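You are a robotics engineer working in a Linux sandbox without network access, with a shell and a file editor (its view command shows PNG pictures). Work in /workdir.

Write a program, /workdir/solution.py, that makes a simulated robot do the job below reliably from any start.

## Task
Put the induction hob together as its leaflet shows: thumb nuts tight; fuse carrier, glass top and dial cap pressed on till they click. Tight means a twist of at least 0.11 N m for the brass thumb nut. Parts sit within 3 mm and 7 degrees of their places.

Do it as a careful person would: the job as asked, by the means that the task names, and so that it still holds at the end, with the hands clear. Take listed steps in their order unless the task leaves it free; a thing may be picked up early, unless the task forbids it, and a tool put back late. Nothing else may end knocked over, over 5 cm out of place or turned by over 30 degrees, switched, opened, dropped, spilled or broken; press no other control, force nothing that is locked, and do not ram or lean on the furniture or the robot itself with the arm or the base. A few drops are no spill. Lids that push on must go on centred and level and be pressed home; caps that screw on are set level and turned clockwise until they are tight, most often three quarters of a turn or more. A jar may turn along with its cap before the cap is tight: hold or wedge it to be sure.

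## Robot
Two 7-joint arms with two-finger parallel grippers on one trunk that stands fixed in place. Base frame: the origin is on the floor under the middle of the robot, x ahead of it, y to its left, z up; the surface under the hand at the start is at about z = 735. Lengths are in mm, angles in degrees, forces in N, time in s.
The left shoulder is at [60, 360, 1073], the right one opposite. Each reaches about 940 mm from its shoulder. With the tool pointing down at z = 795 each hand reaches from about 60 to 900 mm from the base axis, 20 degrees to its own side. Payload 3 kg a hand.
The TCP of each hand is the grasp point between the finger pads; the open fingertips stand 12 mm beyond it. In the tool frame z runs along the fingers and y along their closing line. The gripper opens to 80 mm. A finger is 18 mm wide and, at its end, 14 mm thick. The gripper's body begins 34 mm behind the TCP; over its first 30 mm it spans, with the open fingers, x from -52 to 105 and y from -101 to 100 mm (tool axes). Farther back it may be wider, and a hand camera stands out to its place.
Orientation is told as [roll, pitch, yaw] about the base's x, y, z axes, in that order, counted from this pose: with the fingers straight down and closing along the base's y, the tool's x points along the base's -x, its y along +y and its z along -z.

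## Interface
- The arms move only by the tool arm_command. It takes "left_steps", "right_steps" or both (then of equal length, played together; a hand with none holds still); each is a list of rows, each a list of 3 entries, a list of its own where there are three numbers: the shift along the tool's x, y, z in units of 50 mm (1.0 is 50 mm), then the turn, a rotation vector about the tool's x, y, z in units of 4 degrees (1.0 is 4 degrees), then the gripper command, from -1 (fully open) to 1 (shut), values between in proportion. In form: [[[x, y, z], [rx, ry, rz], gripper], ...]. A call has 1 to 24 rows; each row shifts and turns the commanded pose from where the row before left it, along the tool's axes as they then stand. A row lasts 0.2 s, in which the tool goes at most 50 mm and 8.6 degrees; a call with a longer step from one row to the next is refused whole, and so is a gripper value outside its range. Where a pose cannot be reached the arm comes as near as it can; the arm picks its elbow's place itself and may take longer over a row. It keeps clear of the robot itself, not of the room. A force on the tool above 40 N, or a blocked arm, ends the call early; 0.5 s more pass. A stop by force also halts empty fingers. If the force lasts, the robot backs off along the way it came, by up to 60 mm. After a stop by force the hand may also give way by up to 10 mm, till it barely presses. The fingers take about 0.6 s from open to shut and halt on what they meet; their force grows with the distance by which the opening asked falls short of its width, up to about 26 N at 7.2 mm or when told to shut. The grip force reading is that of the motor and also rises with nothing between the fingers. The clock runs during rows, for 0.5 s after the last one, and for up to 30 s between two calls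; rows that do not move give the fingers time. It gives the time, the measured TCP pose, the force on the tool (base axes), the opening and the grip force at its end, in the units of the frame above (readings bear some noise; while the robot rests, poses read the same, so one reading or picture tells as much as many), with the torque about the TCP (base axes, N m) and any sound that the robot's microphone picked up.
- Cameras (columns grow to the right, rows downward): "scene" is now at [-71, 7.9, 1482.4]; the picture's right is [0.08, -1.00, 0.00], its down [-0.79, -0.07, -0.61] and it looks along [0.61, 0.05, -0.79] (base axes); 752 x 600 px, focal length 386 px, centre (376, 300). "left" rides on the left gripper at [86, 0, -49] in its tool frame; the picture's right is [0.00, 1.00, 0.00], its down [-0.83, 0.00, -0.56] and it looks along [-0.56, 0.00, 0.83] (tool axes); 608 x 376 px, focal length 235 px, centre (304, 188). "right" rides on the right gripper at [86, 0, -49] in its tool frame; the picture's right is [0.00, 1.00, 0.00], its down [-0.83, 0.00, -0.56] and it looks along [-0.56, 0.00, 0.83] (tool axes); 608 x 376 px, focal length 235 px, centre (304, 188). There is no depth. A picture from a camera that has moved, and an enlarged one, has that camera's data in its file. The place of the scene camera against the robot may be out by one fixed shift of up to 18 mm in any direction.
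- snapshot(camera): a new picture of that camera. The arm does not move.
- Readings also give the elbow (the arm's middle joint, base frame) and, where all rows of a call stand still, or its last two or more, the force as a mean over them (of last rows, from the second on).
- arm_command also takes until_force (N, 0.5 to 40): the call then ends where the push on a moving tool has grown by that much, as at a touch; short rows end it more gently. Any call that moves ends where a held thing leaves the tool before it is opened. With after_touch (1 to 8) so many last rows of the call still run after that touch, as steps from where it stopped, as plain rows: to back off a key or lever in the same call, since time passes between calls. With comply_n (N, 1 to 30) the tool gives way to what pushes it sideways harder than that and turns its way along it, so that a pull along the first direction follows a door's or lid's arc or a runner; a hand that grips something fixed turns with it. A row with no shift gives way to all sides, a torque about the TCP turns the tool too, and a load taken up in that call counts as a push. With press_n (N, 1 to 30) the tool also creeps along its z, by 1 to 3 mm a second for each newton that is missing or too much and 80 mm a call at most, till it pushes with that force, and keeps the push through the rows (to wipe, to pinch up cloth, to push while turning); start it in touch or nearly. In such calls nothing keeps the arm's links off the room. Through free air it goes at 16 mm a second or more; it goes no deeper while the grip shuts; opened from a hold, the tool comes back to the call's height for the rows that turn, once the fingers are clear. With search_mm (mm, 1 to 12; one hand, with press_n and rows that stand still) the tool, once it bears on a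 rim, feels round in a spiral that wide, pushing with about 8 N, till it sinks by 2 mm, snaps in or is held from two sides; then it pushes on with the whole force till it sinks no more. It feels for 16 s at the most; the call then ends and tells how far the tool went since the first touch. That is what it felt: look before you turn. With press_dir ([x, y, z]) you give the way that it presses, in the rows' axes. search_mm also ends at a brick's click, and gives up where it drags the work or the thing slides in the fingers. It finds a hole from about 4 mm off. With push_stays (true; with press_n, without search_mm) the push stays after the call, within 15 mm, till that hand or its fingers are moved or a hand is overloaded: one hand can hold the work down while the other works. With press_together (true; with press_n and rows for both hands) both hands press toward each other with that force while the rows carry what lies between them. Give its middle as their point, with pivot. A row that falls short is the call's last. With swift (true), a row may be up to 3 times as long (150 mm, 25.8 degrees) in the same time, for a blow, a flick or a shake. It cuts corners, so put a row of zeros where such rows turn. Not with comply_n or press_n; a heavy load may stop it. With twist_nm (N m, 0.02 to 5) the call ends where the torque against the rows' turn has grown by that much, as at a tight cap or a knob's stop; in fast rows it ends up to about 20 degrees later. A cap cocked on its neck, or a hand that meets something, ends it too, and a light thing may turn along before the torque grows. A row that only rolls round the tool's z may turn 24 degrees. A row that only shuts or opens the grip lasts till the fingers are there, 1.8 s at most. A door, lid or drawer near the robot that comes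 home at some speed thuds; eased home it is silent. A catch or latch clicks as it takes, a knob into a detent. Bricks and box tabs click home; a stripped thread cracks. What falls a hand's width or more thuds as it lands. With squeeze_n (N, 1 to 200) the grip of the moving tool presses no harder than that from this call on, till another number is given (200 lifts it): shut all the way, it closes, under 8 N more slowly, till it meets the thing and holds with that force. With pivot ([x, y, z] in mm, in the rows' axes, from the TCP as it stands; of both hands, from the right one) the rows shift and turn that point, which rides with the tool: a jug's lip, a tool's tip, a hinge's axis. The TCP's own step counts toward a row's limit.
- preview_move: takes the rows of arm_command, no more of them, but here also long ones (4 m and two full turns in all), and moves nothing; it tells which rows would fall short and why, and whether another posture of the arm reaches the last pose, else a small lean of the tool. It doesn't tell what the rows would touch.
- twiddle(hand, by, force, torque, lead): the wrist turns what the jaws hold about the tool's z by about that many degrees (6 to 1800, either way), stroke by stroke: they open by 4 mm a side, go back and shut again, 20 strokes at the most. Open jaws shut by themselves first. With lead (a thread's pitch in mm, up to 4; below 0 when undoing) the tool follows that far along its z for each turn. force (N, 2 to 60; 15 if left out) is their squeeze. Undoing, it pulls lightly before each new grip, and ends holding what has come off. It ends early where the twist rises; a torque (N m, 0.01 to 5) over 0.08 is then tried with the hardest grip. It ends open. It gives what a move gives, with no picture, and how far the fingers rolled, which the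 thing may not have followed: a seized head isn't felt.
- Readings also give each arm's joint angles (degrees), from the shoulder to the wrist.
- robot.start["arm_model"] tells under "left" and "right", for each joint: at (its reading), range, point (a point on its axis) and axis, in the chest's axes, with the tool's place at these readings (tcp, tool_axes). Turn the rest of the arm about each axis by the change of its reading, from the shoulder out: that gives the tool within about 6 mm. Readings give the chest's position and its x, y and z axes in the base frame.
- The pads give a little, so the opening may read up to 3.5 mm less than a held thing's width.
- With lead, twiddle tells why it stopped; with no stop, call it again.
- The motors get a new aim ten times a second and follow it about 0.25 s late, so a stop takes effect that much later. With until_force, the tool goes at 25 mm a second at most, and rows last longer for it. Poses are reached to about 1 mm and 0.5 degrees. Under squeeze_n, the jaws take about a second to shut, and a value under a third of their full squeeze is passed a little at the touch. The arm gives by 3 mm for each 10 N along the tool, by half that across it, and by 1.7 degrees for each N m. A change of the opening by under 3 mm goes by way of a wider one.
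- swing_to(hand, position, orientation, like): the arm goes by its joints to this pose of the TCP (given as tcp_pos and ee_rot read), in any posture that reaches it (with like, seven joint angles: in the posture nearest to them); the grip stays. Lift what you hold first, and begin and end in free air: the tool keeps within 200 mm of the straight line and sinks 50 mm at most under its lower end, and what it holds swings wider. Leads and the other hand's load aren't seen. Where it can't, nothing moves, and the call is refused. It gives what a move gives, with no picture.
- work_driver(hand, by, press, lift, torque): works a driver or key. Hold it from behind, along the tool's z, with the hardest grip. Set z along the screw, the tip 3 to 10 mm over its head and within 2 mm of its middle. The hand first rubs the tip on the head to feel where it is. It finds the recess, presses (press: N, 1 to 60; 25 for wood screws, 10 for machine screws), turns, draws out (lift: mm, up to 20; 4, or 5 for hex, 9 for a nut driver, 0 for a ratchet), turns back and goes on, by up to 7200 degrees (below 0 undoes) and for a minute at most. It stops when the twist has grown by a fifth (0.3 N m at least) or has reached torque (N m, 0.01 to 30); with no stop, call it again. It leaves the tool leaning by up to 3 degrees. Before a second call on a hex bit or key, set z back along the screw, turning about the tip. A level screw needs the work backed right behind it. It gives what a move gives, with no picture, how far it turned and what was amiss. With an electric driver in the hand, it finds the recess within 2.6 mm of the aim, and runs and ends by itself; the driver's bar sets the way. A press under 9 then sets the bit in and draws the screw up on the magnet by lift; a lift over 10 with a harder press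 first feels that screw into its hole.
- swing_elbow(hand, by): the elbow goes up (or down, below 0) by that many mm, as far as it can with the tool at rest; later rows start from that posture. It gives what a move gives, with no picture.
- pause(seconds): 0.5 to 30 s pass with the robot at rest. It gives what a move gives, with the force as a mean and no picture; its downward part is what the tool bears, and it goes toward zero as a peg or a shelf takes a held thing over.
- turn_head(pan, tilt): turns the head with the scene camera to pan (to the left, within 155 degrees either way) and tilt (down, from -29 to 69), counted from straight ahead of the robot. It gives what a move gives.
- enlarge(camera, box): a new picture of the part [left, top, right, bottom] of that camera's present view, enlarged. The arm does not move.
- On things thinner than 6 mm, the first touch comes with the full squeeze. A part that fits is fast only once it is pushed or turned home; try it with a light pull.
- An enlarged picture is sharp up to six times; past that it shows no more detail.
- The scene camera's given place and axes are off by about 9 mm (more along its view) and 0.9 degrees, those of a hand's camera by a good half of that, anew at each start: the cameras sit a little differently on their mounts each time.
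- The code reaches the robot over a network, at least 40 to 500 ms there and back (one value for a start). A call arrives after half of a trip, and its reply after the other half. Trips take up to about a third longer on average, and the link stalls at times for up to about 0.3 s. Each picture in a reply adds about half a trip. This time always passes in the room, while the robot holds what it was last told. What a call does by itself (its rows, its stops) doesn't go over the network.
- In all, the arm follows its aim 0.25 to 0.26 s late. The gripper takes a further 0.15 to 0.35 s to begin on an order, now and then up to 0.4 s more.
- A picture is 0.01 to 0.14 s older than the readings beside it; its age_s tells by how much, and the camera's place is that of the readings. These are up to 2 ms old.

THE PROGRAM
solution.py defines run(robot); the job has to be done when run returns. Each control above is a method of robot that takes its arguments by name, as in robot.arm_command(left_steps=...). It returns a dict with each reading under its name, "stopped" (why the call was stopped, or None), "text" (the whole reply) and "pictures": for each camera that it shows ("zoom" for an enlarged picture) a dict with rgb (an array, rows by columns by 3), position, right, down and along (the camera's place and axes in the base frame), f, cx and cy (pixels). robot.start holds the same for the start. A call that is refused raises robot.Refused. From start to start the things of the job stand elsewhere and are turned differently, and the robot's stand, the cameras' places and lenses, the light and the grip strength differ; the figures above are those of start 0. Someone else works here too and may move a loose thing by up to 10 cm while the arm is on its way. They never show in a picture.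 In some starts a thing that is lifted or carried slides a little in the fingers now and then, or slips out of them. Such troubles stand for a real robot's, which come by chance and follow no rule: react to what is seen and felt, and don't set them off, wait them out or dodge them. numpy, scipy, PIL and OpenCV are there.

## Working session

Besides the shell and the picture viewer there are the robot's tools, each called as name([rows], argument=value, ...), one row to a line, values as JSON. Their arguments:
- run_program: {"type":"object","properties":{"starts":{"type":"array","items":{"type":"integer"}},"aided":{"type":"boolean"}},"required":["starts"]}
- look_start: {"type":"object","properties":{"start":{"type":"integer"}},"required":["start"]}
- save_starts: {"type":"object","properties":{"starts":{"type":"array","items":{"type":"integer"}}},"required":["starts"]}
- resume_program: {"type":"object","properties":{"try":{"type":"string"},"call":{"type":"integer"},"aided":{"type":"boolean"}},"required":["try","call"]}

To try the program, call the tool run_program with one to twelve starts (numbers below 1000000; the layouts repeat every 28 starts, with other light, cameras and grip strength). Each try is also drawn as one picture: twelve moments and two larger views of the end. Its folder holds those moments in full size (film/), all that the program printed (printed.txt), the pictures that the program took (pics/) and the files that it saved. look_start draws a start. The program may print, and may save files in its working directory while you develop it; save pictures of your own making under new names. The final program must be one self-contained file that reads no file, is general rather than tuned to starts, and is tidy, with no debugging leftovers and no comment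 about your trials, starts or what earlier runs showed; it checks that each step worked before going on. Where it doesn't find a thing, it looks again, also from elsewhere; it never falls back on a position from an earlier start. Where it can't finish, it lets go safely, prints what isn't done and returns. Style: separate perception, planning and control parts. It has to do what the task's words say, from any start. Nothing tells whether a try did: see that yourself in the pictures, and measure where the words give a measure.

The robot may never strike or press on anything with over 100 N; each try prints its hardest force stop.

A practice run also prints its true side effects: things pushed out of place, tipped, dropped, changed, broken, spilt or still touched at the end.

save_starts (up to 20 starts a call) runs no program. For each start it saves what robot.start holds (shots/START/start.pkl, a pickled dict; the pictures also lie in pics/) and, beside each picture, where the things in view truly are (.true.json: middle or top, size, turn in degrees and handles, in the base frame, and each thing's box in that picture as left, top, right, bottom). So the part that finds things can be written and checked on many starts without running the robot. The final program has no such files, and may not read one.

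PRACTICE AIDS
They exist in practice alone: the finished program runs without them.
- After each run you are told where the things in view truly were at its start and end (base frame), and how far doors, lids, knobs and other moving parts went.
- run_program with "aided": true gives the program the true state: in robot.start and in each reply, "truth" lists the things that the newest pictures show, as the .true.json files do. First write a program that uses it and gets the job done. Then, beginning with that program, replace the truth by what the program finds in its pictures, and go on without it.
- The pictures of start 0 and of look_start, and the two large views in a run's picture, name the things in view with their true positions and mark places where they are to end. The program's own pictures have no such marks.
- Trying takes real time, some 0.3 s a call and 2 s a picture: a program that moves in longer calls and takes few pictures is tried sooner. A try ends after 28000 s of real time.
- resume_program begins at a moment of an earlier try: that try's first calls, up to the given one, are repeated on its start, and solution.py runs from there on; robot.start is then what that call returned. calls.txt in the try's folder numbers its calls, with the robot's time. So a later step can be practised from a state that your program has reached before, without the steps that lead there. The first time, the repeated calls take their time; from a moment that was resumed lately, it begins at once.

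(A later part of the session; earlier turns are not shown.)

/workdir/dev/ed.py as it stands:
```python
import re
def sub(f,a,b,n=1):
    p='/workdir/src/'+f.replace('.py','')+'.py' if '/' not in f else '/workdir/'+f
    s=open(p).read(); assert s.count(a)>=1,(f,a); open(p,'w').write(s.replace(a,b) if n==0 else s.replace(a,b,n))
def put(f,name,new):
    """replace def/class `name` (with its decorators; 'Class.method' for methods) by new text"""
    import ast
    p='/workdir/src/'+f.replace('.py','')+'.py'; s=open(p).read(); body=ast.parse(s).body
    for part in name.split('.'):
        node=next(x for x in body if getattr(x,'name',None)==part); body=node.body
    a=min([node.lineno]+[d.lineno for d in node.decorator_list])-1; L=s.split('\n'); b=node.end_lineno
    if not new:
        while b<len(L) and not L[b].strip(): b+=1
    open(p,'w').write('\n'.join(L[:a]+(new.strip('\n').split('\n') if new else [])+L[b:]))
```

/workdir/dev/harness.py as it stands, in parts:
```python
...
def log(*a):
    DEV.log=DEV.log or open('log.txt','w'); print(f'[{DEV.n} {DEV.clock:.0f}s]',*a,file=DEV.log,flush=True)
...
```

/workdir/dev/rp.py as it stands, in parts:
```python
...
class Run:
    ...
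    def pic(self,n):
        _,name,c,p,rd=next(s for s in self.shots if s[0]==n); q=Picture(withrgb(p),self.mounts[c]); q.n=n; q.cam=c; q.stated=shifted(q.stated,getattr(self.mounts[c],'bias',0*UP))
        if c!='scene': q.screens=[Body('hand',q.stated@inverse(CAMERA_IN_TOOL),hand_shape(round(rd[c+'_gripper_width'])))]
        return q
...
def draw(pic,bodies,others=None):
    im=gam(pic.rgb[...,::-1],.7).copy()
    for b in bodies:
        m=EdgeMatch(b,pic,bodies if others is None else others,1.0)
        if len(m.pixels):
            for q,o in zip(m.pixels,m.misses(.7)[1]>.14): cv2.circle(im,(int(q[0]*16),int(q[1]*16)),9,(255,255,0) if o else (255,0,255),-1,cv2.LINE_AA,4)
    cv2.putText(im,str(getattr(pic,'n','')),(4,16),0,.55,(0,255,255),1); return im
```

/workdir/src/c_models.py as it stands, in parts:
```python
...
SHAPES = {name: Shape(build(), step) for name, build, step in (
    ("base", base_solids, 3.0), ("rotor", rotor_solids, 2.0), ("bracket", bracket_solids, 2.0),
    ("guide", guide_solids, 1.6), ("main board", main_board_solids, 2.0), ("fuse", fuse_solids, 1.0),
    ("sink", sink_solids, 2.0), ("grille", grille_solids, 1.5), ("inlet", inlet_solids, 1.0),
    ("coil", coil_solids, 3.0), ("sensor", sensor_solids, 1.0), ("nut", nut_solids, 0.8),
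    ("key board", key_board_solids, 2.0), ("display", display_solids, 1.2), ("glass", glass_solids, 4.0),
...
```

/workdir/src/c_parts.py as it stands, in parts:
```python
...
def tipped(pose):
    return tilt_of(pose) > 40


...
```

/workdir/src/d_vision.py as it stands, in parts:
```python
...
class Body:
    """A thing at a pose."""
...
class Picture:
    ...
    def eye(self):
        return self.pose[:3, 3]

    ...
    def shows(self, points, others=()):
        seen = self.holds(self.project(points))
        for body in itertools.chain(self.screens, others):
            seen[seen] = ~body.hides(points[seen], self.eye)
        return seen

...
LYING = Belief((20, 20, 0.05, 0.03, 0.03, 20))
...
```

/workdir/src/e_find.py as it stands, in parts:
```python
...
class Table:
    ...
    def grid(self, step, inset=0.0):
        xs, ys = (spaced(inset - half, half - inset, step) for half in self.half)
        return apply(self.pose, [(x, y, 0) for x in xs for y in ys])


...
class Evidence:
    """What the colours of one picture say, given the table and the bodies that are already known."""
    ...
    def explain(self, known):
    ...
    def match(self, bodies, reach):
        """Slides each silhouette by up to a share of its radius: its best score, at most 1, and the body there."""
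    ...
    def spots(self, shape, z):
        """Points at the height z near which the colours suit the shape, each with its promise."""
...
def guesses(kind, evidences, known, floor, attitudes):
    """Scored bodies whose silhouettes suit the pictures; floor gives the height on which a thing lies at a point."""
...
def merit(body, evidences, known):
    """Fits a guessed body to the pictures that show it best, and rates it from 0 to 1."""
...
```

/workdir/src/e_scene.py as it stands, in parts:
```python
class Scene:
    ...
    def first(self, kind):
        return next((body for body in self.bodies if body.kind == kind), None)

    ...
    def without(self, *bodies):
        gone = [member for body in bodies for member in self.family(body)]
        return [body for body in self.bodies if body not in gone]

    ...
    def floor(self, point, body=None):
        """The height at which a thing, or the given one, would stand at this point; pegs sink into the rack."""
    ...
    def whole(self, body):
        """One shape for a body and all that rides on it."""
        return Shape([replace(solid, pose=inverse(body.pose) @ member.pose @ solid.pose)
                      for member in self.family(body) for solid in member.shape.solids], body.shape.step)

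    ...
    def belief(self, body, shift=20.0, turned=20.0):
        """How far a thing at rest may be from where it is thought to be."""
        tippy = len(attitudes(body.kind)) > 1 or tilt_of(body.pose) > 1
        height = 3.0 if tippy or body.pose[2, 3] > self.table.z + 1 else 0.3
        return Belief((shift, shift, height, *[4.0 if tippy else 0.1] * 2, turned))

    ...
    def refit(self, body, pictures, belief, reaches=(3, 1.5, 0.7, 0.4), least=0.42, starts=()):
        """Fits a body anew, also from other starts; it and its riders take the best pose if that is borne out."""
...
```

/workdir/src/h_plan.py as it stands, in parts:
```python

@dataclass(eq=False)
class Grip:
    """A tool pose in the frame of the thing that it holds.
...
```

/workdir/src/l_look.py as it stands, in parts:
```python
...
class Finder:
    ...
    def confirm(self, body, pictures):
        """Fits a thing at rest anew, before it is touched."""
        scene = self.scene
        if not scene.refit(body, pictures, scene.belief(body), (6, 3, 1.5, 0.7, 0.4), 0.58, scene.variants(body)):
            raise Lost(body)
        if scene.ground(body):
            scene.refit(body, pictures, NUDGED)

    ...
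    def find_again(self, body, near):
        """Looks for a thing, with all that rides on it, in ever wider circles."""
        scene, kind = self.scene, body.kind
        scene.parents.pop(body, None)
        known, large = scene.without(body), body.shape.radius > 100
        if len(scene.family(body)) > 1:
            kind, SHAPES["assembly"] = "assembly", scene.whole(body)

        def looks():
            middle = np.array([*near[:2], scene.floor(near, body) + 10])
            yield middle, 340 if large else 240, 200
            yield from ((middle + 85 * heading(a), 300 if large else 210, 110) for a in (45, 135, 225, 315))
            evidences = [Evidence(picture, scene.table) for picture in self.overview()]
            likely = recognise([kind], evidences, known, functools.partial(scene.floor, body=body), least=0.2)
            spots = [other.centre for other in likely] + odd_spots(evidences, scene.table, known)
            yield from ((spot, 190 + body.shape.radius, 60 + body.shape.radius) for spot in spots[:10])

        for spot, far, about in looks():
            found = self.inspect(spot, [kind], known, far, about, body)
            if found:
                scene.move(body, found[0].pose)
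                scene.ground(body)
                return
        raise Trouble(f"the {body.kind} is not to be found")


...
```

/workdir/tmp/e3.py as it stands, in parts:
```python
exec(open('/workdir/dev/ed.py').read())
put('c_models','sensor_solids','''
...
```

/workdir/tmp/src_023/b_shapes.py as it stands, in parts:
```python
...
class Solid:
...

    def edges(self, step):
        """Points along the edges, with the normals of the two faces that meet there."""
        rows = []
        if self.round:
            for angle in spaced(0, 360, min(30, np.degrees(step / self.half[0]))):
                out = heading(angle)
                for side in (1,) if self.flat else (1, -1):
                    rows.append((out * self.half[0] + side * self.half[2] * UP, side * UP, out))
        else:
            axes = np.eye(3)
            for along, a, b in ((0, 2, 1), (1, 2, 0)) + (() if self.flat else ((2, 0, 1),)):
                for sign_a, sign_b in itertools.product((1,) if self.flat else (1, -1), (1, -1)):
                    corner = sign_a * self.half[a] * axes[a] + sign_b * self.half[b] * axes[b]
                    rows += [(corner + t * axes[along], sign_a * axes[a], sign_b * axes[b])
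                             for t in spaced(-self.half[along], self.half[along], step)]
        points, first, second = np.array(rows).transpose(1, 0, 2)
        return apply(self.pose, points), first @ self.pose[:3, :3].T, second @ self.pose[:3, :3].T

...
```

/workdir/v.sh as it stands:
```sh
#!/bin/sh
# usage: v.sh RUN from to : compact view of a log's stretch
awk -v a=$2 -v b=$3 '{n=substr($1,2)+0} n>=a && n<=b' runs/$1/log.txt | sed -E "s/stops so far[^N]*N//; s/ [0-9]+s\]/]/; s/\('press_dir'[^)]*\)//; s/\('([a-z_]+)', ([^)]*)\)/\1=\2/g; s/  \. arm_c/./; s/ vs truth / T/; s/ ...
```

```bash
cd /workdir; export MALLOC_TRIM_THRESHOLD_=500000000 MALLOC_MMAP_THRESHOLD_=500000000 OMP_NUM_THREADS=1; python3 -m cProfile -s cumtime dev/dry.py 024_start42 2>/dev/null | grep -vE "frozen|dry.py" | head -32 | cut -c1-130; sed -n 1,46p src/b_shapes.py | grep -n "dataclass\|class \|cached"; N='held|\. ' ./v.sh 024_start37 445 545
```

```text
42 OK 45s 6 nutL19> PAIRg PAIRg nutR10> PAIRg baseL> guidR28@831 rotoL bracL mainR fuseL sinkL> sinkL grilL28@864 inleL coilL19@83
         11447445 function calls (11426595 primitive calls) in 46.153 seconds

   Ordered by: cumulative time

   ncalls  tottime  percall  cumtime  percall filename:lineno(function)
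    438/1    0.013    0.000   46.167   46.167 {built-in method builtins.exec}
        1    0.000    0.000   44.215   44.215 z_job.py:40(run)
    13260    0.201    0.000   21.898    0.002 g_relief.py:75(stance)
        1    0.000    0.000   20.551   20.551 z_job.py:114(clear_round_glass)
       25    0.001    0.000   18.832    0.753 m_handle.py:77(take)
        4    0.000    0.000   18.614    4.654 z_job.py:99(clear_crowded)
       17    0.001    0.000   17.220    1.013 m_handle.py:16(fetch)
       16    0.001    0.000   17.013    1.063 z_job.py:145(mount)
       16    0.001    0.000   16.963    1.060 m_handle.py:164(seat)
        4    0.002    0.000   12.524    3.131 z_job.py:88(crowded)
        2    0.001    0.001   11.133    5.567 h_plan.py:261(plan_stand)
        5    0.000    0.000   11.050    2.210 m_handle.py:33(put_aside)
      140    0.010    0.000   10.456    0.075 h_plan.py:90(plan_carry)
        5    0.000    0.000   10.095    2.019 m_handle.py:46(<lambda>)
        5    0.000    0.000   10.095    2.019 m_handle.py:39(plan)
        5    0.001    0.000   10.093    2.019 h_plan.py:164(plan_staging)
       92    1.725    0.019    8.919    0.097 h_plan.py:136(free_poses)
     4893    0.047    0.000    8.824    0.002 h_plan.py:56(taking)
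    43740    0.275    0.000    8.568    0.000 g_relief.py:44(headroom)
     7305    2.400    0.000    8.359    0.001 f_reach.py:57(solve)
    43740    2.037    0.000    7.980    0.000 g_relief.py:37(height)
      755    0.046    0.000    7.570    0.010 h_plan.py:65(setting)
    14392    0.039    0.000    7.554    0.001 g_relief.py:84(<genexpr>)
       52    0.003    0.000    7.394    0.142 g_relief.py:109(plan_cradles)
      333    0.112    0.000    7.377    0.022 g_relief.py:113(options)
       38    0.002    0.000    7.181    0.189 z_job.py:82(working_relief)
6:@dataclass
7:class Solid:
19:    @functools.cached_property
[448] fit base 0.89 d -0.0 -0.3 -0.0 -0.0 -0.0 -0.0
[448] fit main board 0.83 d -0.1 -0.0 0.0 0.0 -0.0 0.1
[448] TROUBLE the fuse has slid in the fingers @ run run mount seat line_up
[449] set_down fuse 651.4 -283.2 735.1 0.0 0.0 60.0
[464] FIT-FAIL fuse 0.45 d -1.2 -8.7 0.0 -0.0 0.0 -0.4
[464] TROUBLE the fuse is not where it was @ fetch put_aside set_down confirm
[467] recognise fuse 1 views: fuse 0.77 @656,-286
[467] set_upright fuse 664.3 -290.6 741.1 -90.0 -0.0 59.6
[471] fit fuse 0.82 d 1.9 -8.6 5.0 -31.3 -8.8 -8.3
[474] fit fuse 0.86 d 0.3 -5.3 -0.0 -6.5 0.7 -5.3
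[479] fit fuse 0.62 d -2.8 4.6 0.2 -6.9 8.8 10.3
[479] TROUBLE the fuse has fallen over and can't be set upright @ mount seat fetch set_upright
[479] GIVE UP g fuse
[483] fit sink 0.90/0.72/..6../0.90 d -0.2 -0.5 1.0 -0.1 0.1 0.1
[483] grasp sink right lean 0 skew 0 handle 56 open 68 T[0.7 0.5 0.1] yaw -0.2
[490] set_down sink 711.9 -103.9 735.1 0.0 0.0 150.0
[504] fit sink 0.93/0.83/..6../0.93 d 0.3 -0.4 -0.6 0.1 0.1 -0.0
[504] fit sink 0.92 d 0.0 0.3 -0.0 0.0 0.0 -0.0
[507] fit sink 0.93/0.81/..6../0.93 d -0.0 0.0 -0.7 -0.1 0.0 -0.0
[507] fit sink 0.94 d -0.4 0.0 -0.0 -0.0 0.0 0.0
[507] grasp sink right lean 0 skew 0 handle 34 open 46 T[-0.3 -0.1 0.1] yaw -0.1
[519] fit base 0.84 d 0.4 0.2 0.0 -0.0 0.0 0.0
[519] fit main board 0.83 d -0.1 0.0 0.0 0.0 -0.0 -0.0
[524] fit base 0.78 d -0.3 -0.3 -0.0 -0.0 0.0 0.1
[524] fit main board 0.84 d 0.2 0.1 -0.0 0.0 -0.0 -0.1
[534] fit base 0.81 d 0.1 -0.0 -0.0 -0.0 0.0 0.0
[534] fit main board 0.87 d 0.2 0.0 -0.0 0.0 -0.0 0.0
[534] fit sink 0.94/0.94/0.66 d 0.0 -0.2 -0.2 0.1 -0.0 0.1
[534] STATE 05sink
[534] mount -> None
[539] fit grille 0.90 d -0.0 -0.0 -0.3 -0.0 0.0 -0.1
[539] fit grille 0.89 d 0.0 0.2 -0.0 0.0 0.0 0.0
[539] grasp grille right lean 10 skew 0 handle 3.8 open 16 T[-0.1 -0.2 0.1] yaw 0.2
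```

```bash
cd /workdir; cat dev/sh.py; python3 dev/sh.py 024_start37 464_fuse 471_fuse 474_fuse 479_fuse; grep -E "^\[(46[5-9]|47[0-9]) " runs/024_start37/log.txt | cut -c1-160 | head -20
```

```text
import sys,cv2,numpy as np,glob
# usage: sh.py RUN out name1 name2 ... : stack overlay jpgs
run=sys.argv[1]; ims=[cv2.imread(glob.glob(f'/workdir/runs/{run}/f{int(a.split("_")[0]):04d}_{a.split("_")[1]}*')[0]) for a in sys.argv[2:]]
w=max(i.shape[1] for i in ims); cv2.imwrite('/workdir/tmp/o.png',np.vstack([np.pad(i,((0,0),(0,w-i.shape[1]),(0,0))) for i in ims]))
[465 839s] find_again fuse [ 653. -282.  745.]
[467 844s]   recognise fuse 1 views: fuse 0.77 @656,-286
[467 844s] find_again -> 664.3 -290.6 741.1 -90.0 -0.0 59.6 vs truth [-1.   0.3  0.1] yaw -0.4 tilt 90
[467 844s] set_upright fuse 664.3 -290.6 741.1 -90.0 -0.0 59.6
[471 855s]   fit fuse 0.82 d 1.9 -8.6 5.0 -31.3 -8.8 -8.3
[474 859s]   fit fuse 0.86 d 0.3 -5.3 -0.0 -6.5 0.7 -5.3
[479 871s]   fit fuse 0.62 d -2.8 4.6 0.2 -6.9 8.8 10.3
[479 871s] TROUBLE the fuse has fallen over and can't be set upright @ mount:2847 seat:2437 fetch:2319 set_upright:2349
[479 871s] GIVE UP g fuse
```

View /workdir/tmp/o.png

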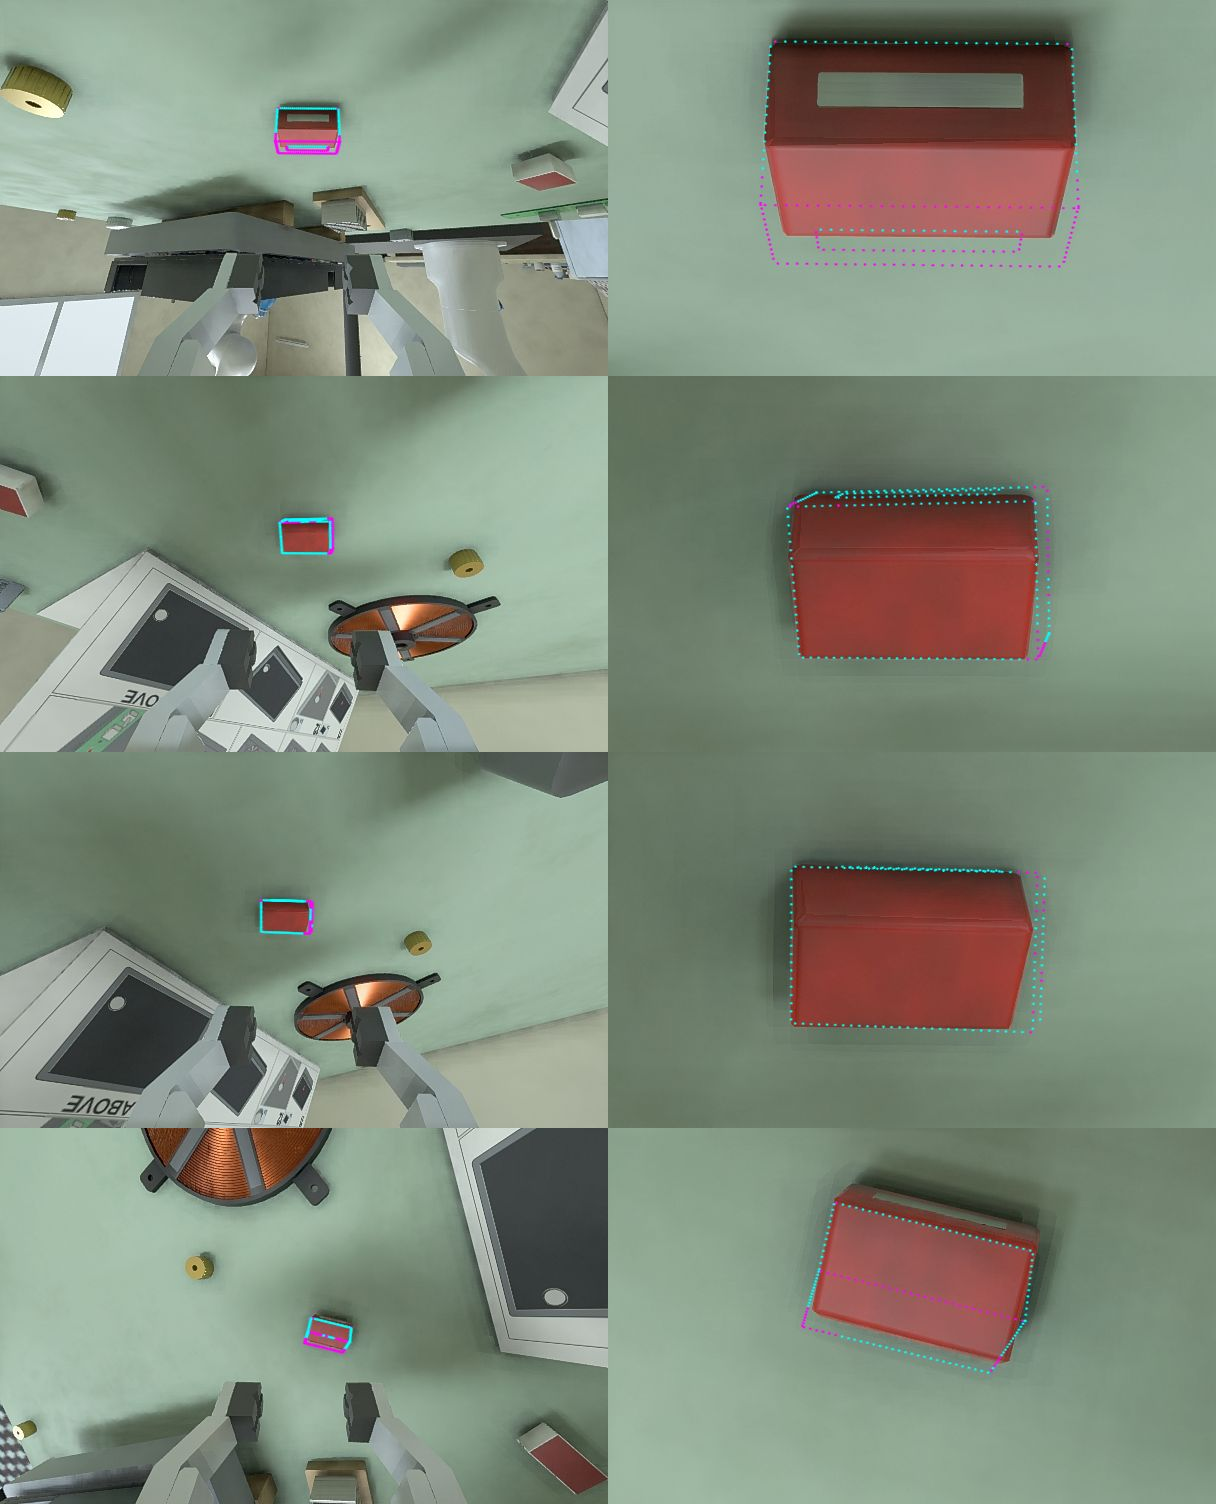

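```bash
cd /workdir; python3 - <<'E'
exec(open('/workdir/dev/ed.py').read())
sub('l_look','''        if not scene.refit(body, pictures, scene.belief(body), (6, 3''','''        if tipped(body.pose) and scene.refit(body, pictures, LYING, least=0.75):
            return
        if not scene.refit(body, pictures, scene.belief(body), (6, 3''')
sub('b_shapes','''@dataclass
class Solid:''','''@dataclass(eq=False)
class Solid:''')
sub('b_shapes','''    def edges(self, step):''','''    @functools.lru_cache(maxsize=64)
    def edges(self, step):''')
E
grep -E "recognise assem|find_again base|TROUBLE the base" runs/024_start42/log.txt | head -12 | cut -c1-150; cat > tmp/a10.py <<'E'
exec(open('/workdir/dev/rp.py').read())
R=Run('024_start42','s_07inle.json'); sc=R.scene; base=sc.first('base'); SHAPES['assembly']=sc.whole(base); known=sc.without(base)
import re
ns=[int(re.match(r'\[(\d+)',l)[1]) for l in open('runs/024_start42/log.txt') if 'recognise assembly 1' in l][:4]; ims=[]
for n in ns:
    p=R.pic(n); e=Evidence(p,sc.table); e.explain(known); floor=functools.partial(sc.floor,body=base)
    G=guesses('assembly',[e],known,floor,[np.eye(3)]); tr=Body('assembly',base.pose)
    print(n,len(G),'true match',e.match([tr],0)[0][0],merit(Body('assembly',base.pose),[e],known),[(round(s,2),(q-base.centre).round()) for s,q in e.spots(SHAPES['assembly'],floor(None)+26)],p.shows(tr.cloud).mean())
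    ims.append(draw(p,[tr]))
cv2.imwrite('tmp/o.png',grid(ims,2))
E
python3 tmp/a10.py
```

```text
[665 958s] TROUBLE the base is not where it was @ mount:2847 seat:2441 line_up:2458 see_parent:2467 follow:2226
[671 973s] find_again base [511. 128. 820.]
[674 978s]   recognise assembly 1 views: 
[677 980s]   recognise assembly 1 views: 
[680 983s]   recognise assembly 1 views: 
[683 985s]   recognise assembly 1 views: 
[686 986s]   recognise assembly 1 views: 
[702 1021s]   recognise assembly 6 views: 
[706 1031s]   recognise assembly 1 views: 
[708 1034s]   recognise assembly 1 views: 
[712 1045s]   recognise assembly 1 views: 
[714 1047s]   recognise assembly 1 views: 
674 0 true match 0.017364080685224968 0.11936583042632669 [(np.float32(0.11), array([-218.,  -41.,  -59.])), (np.float32(0.23), array([171., 140., -59.]))] 0.9880916030534351
677 0 true match 0.02553171730041504 0.14209200536290095 [(np.float32(0.17), array([238.,   1., -59.]))] 0.5178625954198474
680 0 true match -0.011103482231905396 0.0 [] 0.4074045801526718
683 0 true match -0.004113126953108972 0.0 [] 0.5241984732824427
```

View /workdir/tmp/o.png

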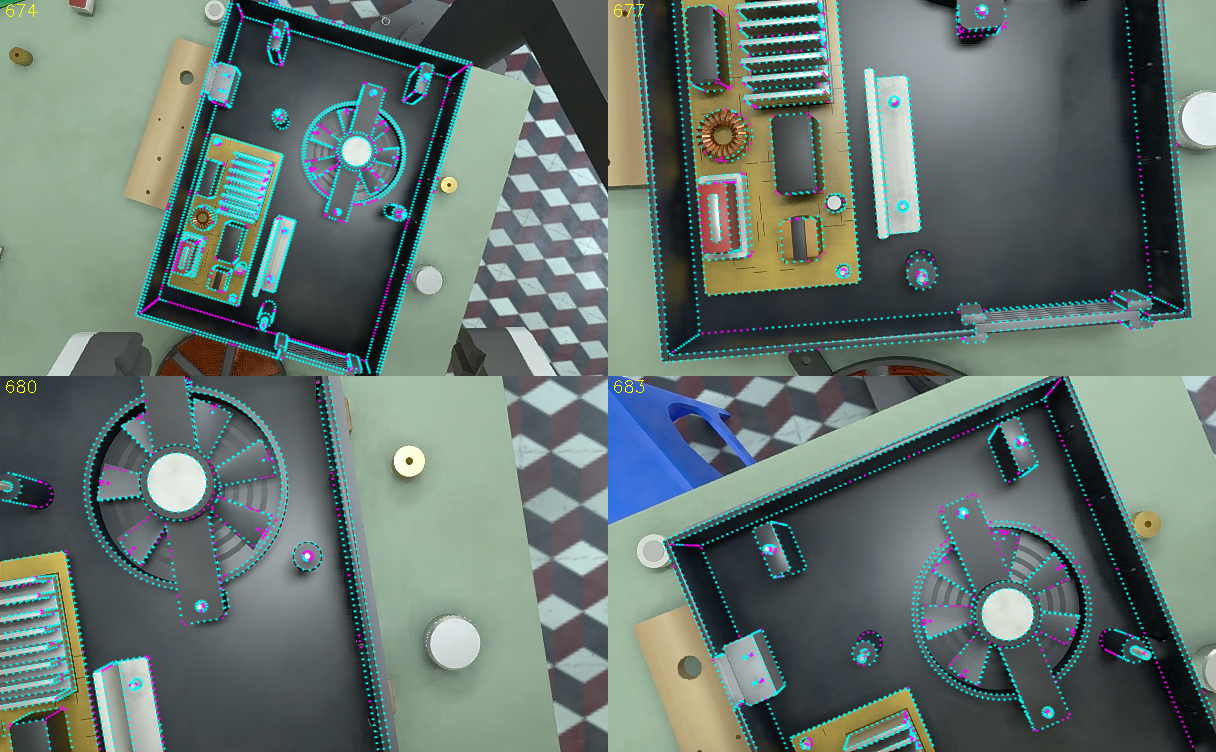

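```bash
cd /workdir; sed -i 's/known=sc.without(base)/known=sc.without(base,sc.first("glass"))/' tmp/a10.py; sed -i 's/^    ims.append/    print({b.kind:(round(m,2),show(inverse(base.pose)@b.pose)) for b,m in recognise(["assembly"],[e],known,floor).items()}); ims.append/' tmp/a10.py; python3 tmp/a10.py
```

```text
674 4 true match 0.5014183391609149 0.6137916724094749 [(np.float32(0.48), array([-14.,  -2., -59.]))] 0.9880916030534351
{'assembly': (np.float64(0.61), array([ 0.26,  0.09,  0.04, -0.01,  0.  , -0.06]))}
677 26 true match 0.2496302490234375 0.4493423484312738 [(np.float32(0.33), array([-39.,  22., -59.]))] 0.5178625954198474
{'assembly': (np.float64(0.45), array([ 0.11,  0.05,  0.02,  0.  , -0.02, -0.09]))}
680 46 true match 0.29664263971670785 0.46670218601614494 [(np.float32(0.48), array([ -45., -140.,  -59.]))] 0.4074045801526718
{'assembly': (np.float64(0.47), array([ 0.13,  0.25,  0.03, -0.01, -0.02, -0.12]))}
683 10 true match 0.323233275854287 0.48456082928517724 [(np.float32(0.46), array([ 29.,  17., -59.]))] 0.5241984732824427
{'assembly': (np.float64(0.48), array([ 0.01,  0.09,  0.01, -0.02, -0.03, -0.03]))}
```

```bash
cd /workdir; python3 - <<'E'
exec(open('/workdir/dev/ed.py').read())
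sub('l_look','''        known, large = scene.without(body), body.shape.radius > 100
''','''        on_glass = kind == "base" and scene.floor(near, body) > scene.table.z + 40
        known, large = scene.without(body, *[scene.first("glass")] * on_glass), body.shape.radius > 100
''')
E
for s in 34 39; do grep -nE "force on the tool|above 40|overload|backed|stops so far: 1" runs/024_start$s/log.txt | head -2 | cut -c1-330; done; W=170 ./v.sh 024_start39 700 800 | grep -A14 -B14 "can't be pressed" | cut -c1-170
```

```text
115:[260 520s]   . arm_c l z 755.0 F [0.4, 0.2, 0.7] w 8.0 stopped in row 1 (left hand): the force on the tool passed its limit at 40 N (the readings are from after the stop); the commanded pose is now the measured one stops so far: 1, the hardest at 40 N
116:[261 521s]   . arm_c l z 754.1 F [-0.1, 0.5, -0.5] w 14.9  stops so far: 1, the hardest at 40 N
443:[768 1549s]   . arm_c l z 801.5 F [0.6, 3.2, -0.2] w 49.4 r z 805.1 F [-0.7, -3.2, -2.2] w 49.9 stopped in row 3 (left hand): the force on the tool passed its limit at 40 N (the readings are from after the stop); the commanded pose is now the measured one stops so far: 1, the hardest at 40 N
445:[769 1551s]   . arm_c l z 801.4 F [-0.1, -1.1, -0.9] w 50.4 r z 805.9 F [0.9, 0.5, 0.4] w 49.2  stops so far: 1, the hardest at 40 N
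[762] fit base 0.69 d 0.1 0.0 -0.0 0.0 -0.0 -0.0
[763] . l z 807.4 F [4.9, 21.5, -4.4] w 52.3 r z 813.6 F [-4.7, -21.8, -2.0] w 52.5 
[764] . l z 806.8 F [5.0, 21.9, -0.6] w 52.4 r z 813.3 F [-5.4, -20.7, -1.3] w 52.5 
[765] . l z 806.6 F [2.5, 22.7, 4.4] w 52.4 r z 812.2 F [-5.3, -22.9, 0.0] w 52.5 
[766] . l z 805.7 F [2.0, 21.1, 10.2] w 53.0 r z 809.8 F [-4.8, -22.0, 0.0] w 52.4 
[767] . l z 805.0 F [1.4, 21.4, 16.8] w 53.0 r z 807.0 F [-5.3, -23.8, -0.3] w 52.4 
[768] . l z 801.5 F [0.6, 3.2, -0.2] w 49.4 r z 805.1 F [-0.7, -3.2, -2.2] w 49.9 stopped in row 3 (left hand): the force on the tool passed its limit at 40 N (the readin
[768] TROUBLE the glass is not where it was @ close put_on lower carry
[769] . l z 801.4 F [-0.1, -1.1, -0.9] w 50.4 r z 805.9 F [0.9, 0.5, 0.4] w 49.2 
[770] . l z 801.4 F [-0.5, -0.8, -0.2] w 50.4 r z 805.7 F [0.9, -0.5, 0.0] w 49.2 
[771] . l z 827.0 F [1.1, -0.7, -0.8] w 50.4 r z 830.2 F [0.8, 0.6, 0.0] w 49.2 
[772] . l z 871.1 F [0.5, 0.6, -0.7] w 50.4 r z 875.0 F [0.5, 0.2, -0.1] w 49.2 
[774] fit glass 0.57 d -2.7 2.1 -3.0 -1.8 -0.6 -0.7
[774] press glass 29
[774] TROUBLE the glass can't be pressed @ run run close press
[775] . l z 920.9 F [0.3, 0.7, 0.1] w 50.4 
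[776] . r z 924.9 F [0.2, 0.0, 0.6] w 49.2 
[776] take PAIR glass 749.5 -201.6 777.8 -1.8 -0.6 -140.3 to 746.1 -201.7 772.3 -0.0 -0.0 -139.6
[777] . l z 1332.1 F [-0.2, -0.1, 0.0] w 80.3 
[778] . l z 1335.4 F [0.2, 0.4, -0.6] w 80.3 
[779] . r z 1335.6 F [0.8, -0.6, -0.1] w 80.0 
[780] . r z 1334.6 F [0.2, 0.0, -0.7] w 80.0 
[781] . l z 869.8 F [0.5, -1.5, 1.0] w 50.1 
[782] . r z 870.2 F [-0.5, 0.6, -0.7] w 50.0 
[783] . r z 869.1 F [-0.1, -0.5, 0.2] w 50.0 
[785] fit glass 0.86 d -1.0 2.8 -0.3 -0.2 -0.2 -1.6
[786] . l z 830.3 F [0.0, -1.5, 1.0] w 50.1 r z 830.7 F [-0.3, -0.5, 1.4] w 50.0 
[787] . until_force=8 l z 799.2 F [0.3, 1.1, 0.0] w 50.1 r z 797.9 F [1.1, -1.0, 0.3] w 50.0 
[788] . press_n=22.0 press_together=True l z 799.4 F [7.3, 19.6, 1.2] w 51.2 r z 798.9 F [-8.5, -21.4, 4.9] w 51.1 
```

```bash
cd /workdir && ls && wc -l src/*.py && cat dev/t6.py && cat dev/harness.py && cat build.sh
```

```text
__pycache__
build.sh
dev
dry.sh
lg.sh
pics
res.sh
runs
shots
solution.py
src
start0
tmp
v.sh
   118 src/a_geometry.py
   177 src/b_shapes.py
   179 src/c_models.py
   145 src/c_parts.py
   240 src/d_vision.py
   334 src/e_find.py
   106 src/e_scene.py
   109 src/f_reach.py
   147 src/g_relief.py
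   343 src/h_plan.py
   212 src/k_hand.py
   207 src/l_look.py
   292 src/m_handle.py
   139 src/n_pair.py
   223 src/z_job.py
  2971 total
def run(robot):
    crew=Crew(robot); record('start',{},robot.start)
    try:
        Survey(crew).run(); sc=crew.scene; save_state(crew,'survey')
        log('missing',sc.missing(),'table',sc.table.z,sc.first('base').pose[2,3],[show(h.mount.offset) for h in crew.hands],'cpu',time.process_time()-DEV.t0)
        job=Job(crew); job.TRIES=3; skip=set(); und=job.undone; job.undone=lambda:[s for s in und() if s not in skip]
        while True:
            try: job.run(); break
            except Trouble:
                step=job.next_step(); log('GIVE UP',step[0].__name__,step[1:] and step[1].kind); job.back_off(); job.empty_hands()
                if step[0]==job.mount: skip.add(step[1])
                elif step[0]==job.clear_round_glass and job.shifts: job.shifts=[]
                else: break
        for h in crew.hands: crew.park(h)
        log('END undone',[s.kind for s in und()])
    except Exception: log(traceback.format_exc()[-900:])
    log('cpu',time.process_time()-DEV.t0)

import json, time, traceback
NAMES={'hob base':'base','hob fan rotor':'rotor','hob fan bracket':'bracket','air guide':'guide','hob main board':'main board','hob heat sink':'sink','mains inlet':'inlet','vent grille':'grille','hob coil':'coil','green key board':'key board','display module':'display','red fuse carrier':'fuse','brass thumb nut':'nut','hob glass top':'glass','hob dial cap':'cap','heat sensor':'sensor','hob parts rack':'rack','glass rest':'rest'}
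def lines(o): return [l[:230] for l in o['text'].split('\n') if not l.startswith(('left_','right_','clock','chest','head','left joints','right joints','stopped','picture')) and l.strip()]
def show(pose): return ' '.join(f'{v:.1f}' for v in np.r_[pose[:3,3],Rotation.from_matrix(pose[:3,:3]).as_euler('xyz',degrees=True)])
class DEV: seen={}; rec=None; n=0; truth=[]; clock=0; log=None; t0=time.process_time(); trials=[]; crew=None; job=None
def log(*a):
    DEV.log=DEV.log or open('log.txt','w'); print(f'[{DEV.n} {DEV.clock:.0f}s]',*a,file=DEV.log,flush=True)
def record(name,k,o):
    DEV.rec=DEV.rec or open('replies.jsonl','w')
    r={a:b for a,b in o.items() if a not in('pictures','truth')}; r['pictures']={c:{a:b for a,b in p.items() if a!='rgb'} for c,p in o.get('pictures',{}).items()}; r['n']=DEV.n
    print(json.dumps([name,k,r],default=lambda v:np.asarray(v).tolist()),file=DEV.rec,flush=True)
_recognise=recognise
def recognise(wanted,*a,**k):
    r=_recognise(wanted,*a,**k); log('  recognise',wanted[0] if len(wanted)==1 else '',len(a[0]),'views:',', '.join(f'{b.kind} {m:.2f} @{b.centre[0]:.0f},{b.centre[1]:.0f}' for b,m in r.items())); return r
_call=Link.call
def _logged(self,name,**k):
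    DEV.n+=1
    if DEV.clock>2500: raise RuntimeError('TIME CAP')
    try: o=_call(self,name,**k)
    except Trouble as t: log('  refused',t); raise
    DEV.clock=o.get('clock',DEV.clock)
    if o.get('truth'):
        DEV.truth=o['truth']
        for t in o['truth']: DEV.seen[(t['name'],tuple(t['centre']))]=t
    record(name,k,o)
    if name not in('snapshot','enlarge'):
        opts={a:b for a,b in k.items() if 'steps' not in a and a not in('like','orientation','position','hand')}; L=[l for l in lines(o) if 'ran' not in l[:5]]
        sides=[s for s in('left','right') if s+'_steps' in k or k.get('hand')==s]; st=o['stopped'] or ''
        if 'changed by as much' in st: st='TOUCH'
        if opts or L or st or name!='arm_command' or len(sides)>1: log('  .',name[:5],*opts.items(),*[f"{s[0]} z {o[s+'_tcp_pos'][2]} F {o[s+'_force']} w {o[s+'_gripper_width']}" for s in sides],st[:230],*L,*([f"T {o[sides[0]+'_wrist_torque'][2]}"] if name=='twiddle' or 'twist_nm' in k else []))
    return o
Link.call=_logged
def overlay(pic,body,others):
    im=((pic.rgb[...,::-1]/255.)**.7*255).astype('uint8'); m=EdgeMatch(body,pic,others,1.0)
    if len(m.pixels):
        for q,o in zip(m.pixels,m.misses(.7)[1]>.14): cv2.circle(im,(int(q[0]*16),int(q[1]*16)),10,(255,255,0) if o else (255,0,255),-1,cv2.LINE_AA,4)
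    return im
_trial=Scene.trial
def _logtrial(self,body,pose,pictures,*a,**k):
    r=_trial(self,body,pose,pictures,*a,**k); DEV.trials.append((r,pictures)); return r
Scene.trial=_logtrial
def _fitlog(tag,scene,body,pose,extra):
    if not DEV.trials: return
    pictures=DEV.trials[0][1]; ims=[overlay(p,Body(body.kind,pose),[b for b in scene.bodies if b is not body]) for p in pictures[-2:]]
    cv2.imwrite(f'f{DEV.n:04d}_{body.kind[:5].replace(" ","")}.jpg',np.hstack([cv2.resize(i,(608,376)) for i in ims]),[1,80])
    T=[r[0] for r,_ in DEV.trials]; log('  '+tag,body.kind,'/'.join(f'{v:.2f}' for v in T) if len(T)<5 else f'{T[0]:.2f}/{T[1]:.2f}/..{len(T)}../{max(T):.2f}',extra); DEV.trials=[]
_refit=Scene.refit
def _logrefit(self,body,pictures,*a,**k):
    before=body.pose; DEV.trials=[]; ok=_refit(self,body,pictures,*a,**k); pose=body.pose if ok else max(DEV.trials,key=lambda t:t[0][0])[0][1]
    _fitlog('fit' if ok else 'FIT-FAIL',self,body,pose,'d '+show(inverse(before)@pose)); return ok
Scene.refit=_logrefit
_see=Handler.see_load
def _logsee(self,hand,*a):
    before=hand.hold; DEV.trials=[]; body=hand.load
    try: return _see(self,hand,*a)
    finally: _fitlog('held',self.scene,body,body.pose,'d '+show(pose_of((hand.hold-before)[:3,3],hand.hold[:3,:3]@before[:3,:3].T))+f' w {hand.opening}')
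Handler.see_load=_logsee
def traced(cls,name,before=None,after=None):
    f=getattr(cls,name); static=isinstance(cls.__dict__[name],staticmethod)
    def g(*a,**k):
        if before: log(name,before(*a))
        r=f(*a,**k)
        if after: log(name,'->',after(r,*a))
        return r
    setattr(cls,name,staticmethod(g) if static else g)
traced(Handler,'grasp',lambda s,h,b,g,o:f'{b.kind} {h.side} lean {g.lean} skew {g.skew} handle {g.handle.width} open {o:.0f} {truth_vs(b)}')
traced(Handler,'set_down',lambda s,h,g:f'{h.load.kind} {show(g)}')
traced(Handler,'lower',None,lambda r,s,h,seat,goal:f'{r} {h.height_over(goal):.1f} of {seat.entry} xy {np.round((h.tool@h.hold-goal)[:2,3],1)}')
traced(Handler,'resists',None,lambda r,h,g:f'{r} z {h.tool[2,3]:.1f}')
traced(Handler,'set_upright',lambda s,b:f'{b.kind} {show(b.pose)}')
traced(Pair,'take',lambda s,b,g:f'PAIR {b.kind} {show(b.pose)} to {show(g)}')
traced(Handler,'error',None,lambda r,s,b,seat,*h:f'{b.kind} {r[0]:.1f} mm {r[1]:.1f} deg {truth_vs(b)}')
traced(Handler,'press',lambda s,b,f,*a:f'{b.kind} {f}')
traced(Finder,'find_again',lambda s,b,n:f'{b.kind} {n.round()}',lambda r,s,b,n:f'{show(b.pose)} {truth_vs(b)}')
_init=Trouble.__init__
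def _loginit(self,*a):
    _init(self,*a); log('TROUBLE',*a,'@',' '.join(f'{f.name}:{f.lineno}' for f in traceback.extract_stack()[-7:-1] if f.name not in('g','__init__')))
Trouble.__init__=_loginit
def truth_vs(body):
    T=[t for t in DEV.truth if NAMES.get(t['name'])==body.kind]
    if not T: return ''
    t=min(T,key=lambda t:np.linalg.norm(np.subtract(t['centre'],body.centre))); return f"vs truth {np.round(body.centre-t['centre'],1)} yaw {wrap(yaw_of(body.pose)-t['yaw'],SYMMETRY.get(body.kind,360) or 1):.1f} tilt {t['tilt']}"
def save_state(crew,name,job=None):
    sc=crew.scene; json.dump(dict(n=DEV.n,table=[sc.table.pose.tolist(),sc.table.half.tolist()],bodies=[(b.kind,b.pose.tolist(),sc.bodies.index(sc.parents[b]) if b in sc.parents else None) for b in sc.bodies],truth=list(DEV.seen.values()),
      parts=[(LEAFLET.index(s),sc.bodies.index(b)) for s,b in job.parts.items()] if job else [],start={k:crew.link.robot.start[k] for k in('arm_model','chest position')},
      hands=[(h.mount.offset.tolist(),np.median(h.biases,axis=0).tolist(),h.asked,h.mount.table) for h in crew.hands]),open(f's_{name}.json','w'),default=lambda v:np.asarray(v).tolist()); log('STATE',name)
def load_state(robot,path):
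    d=json.load(open(path)); crew=Crew.__new__(Crew); robot.start.update(d['start']) if 'arm_model' not in robot.start else None
    crew.link=Link(robot); crew.hands=[Hand(crew.link,s) for s in('left','right')]; crew.reaches=[h.reach for h in crew.hands]; crew._relief=None,None
    crew.scene=sc=Scene(Table(*map(np.array,d['table']))); sc.bodies=[Body(k,np.array(p)) for k,p,_ in d['bodies']]
    sc.parents={b:sc.bodies[r[2]] for b,r in zip(sc.bodies,d['bodies']) if r[2] is not None}; crew.surveyed=True; DEV.n=d['n']
    for h,(m,b,a,t) in zip(crew.hands,d['hands']): h.mount.offset,h.biases,h.asked,h.mount.table=np.array(m),[np.array(b)]*30,a,None if t is None else np.array(t,np.float32)
    job=Job(crew); job.parts={LEAFLET[s]:sc.bodies[b] for s,b in d['parts']}; return crew,job

traced(Job,'shift_glass',lambda s,x:f'{x}')
traced(Job,'clear_away',lambda s,b:f'{b.kind} {apply(inverse(s.rest.pose),b.centre).round()}')
traced(Job,'clear_round_glass',None,lambda r,s:(save_state(s.crew,'clear',s),s.scene.missing())[1])
traced(Job,'raise_base',None,lambda r,s:save_state(s.crew,'base',s))
traced(Job,'lower_base',None,lambda r,s:save_state(s.crew,'stand',s))
traced(Job,'close',None,lambda r,s,seat:save_state(s.crew,'glass',s))
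traced(Job,'mount',None,lambda r,s,seat:save_state(s.crew,f'{LEAFLET.index(seat):02d}{seat.kind[:4]}',s))
#!/bin/sh
# usage: build.sh [extra files appended after the modules]
cd /workdir; cat src/*.py "$@" > solution.py; python3 -m py_compile solution.py && wc -l solution.py
```

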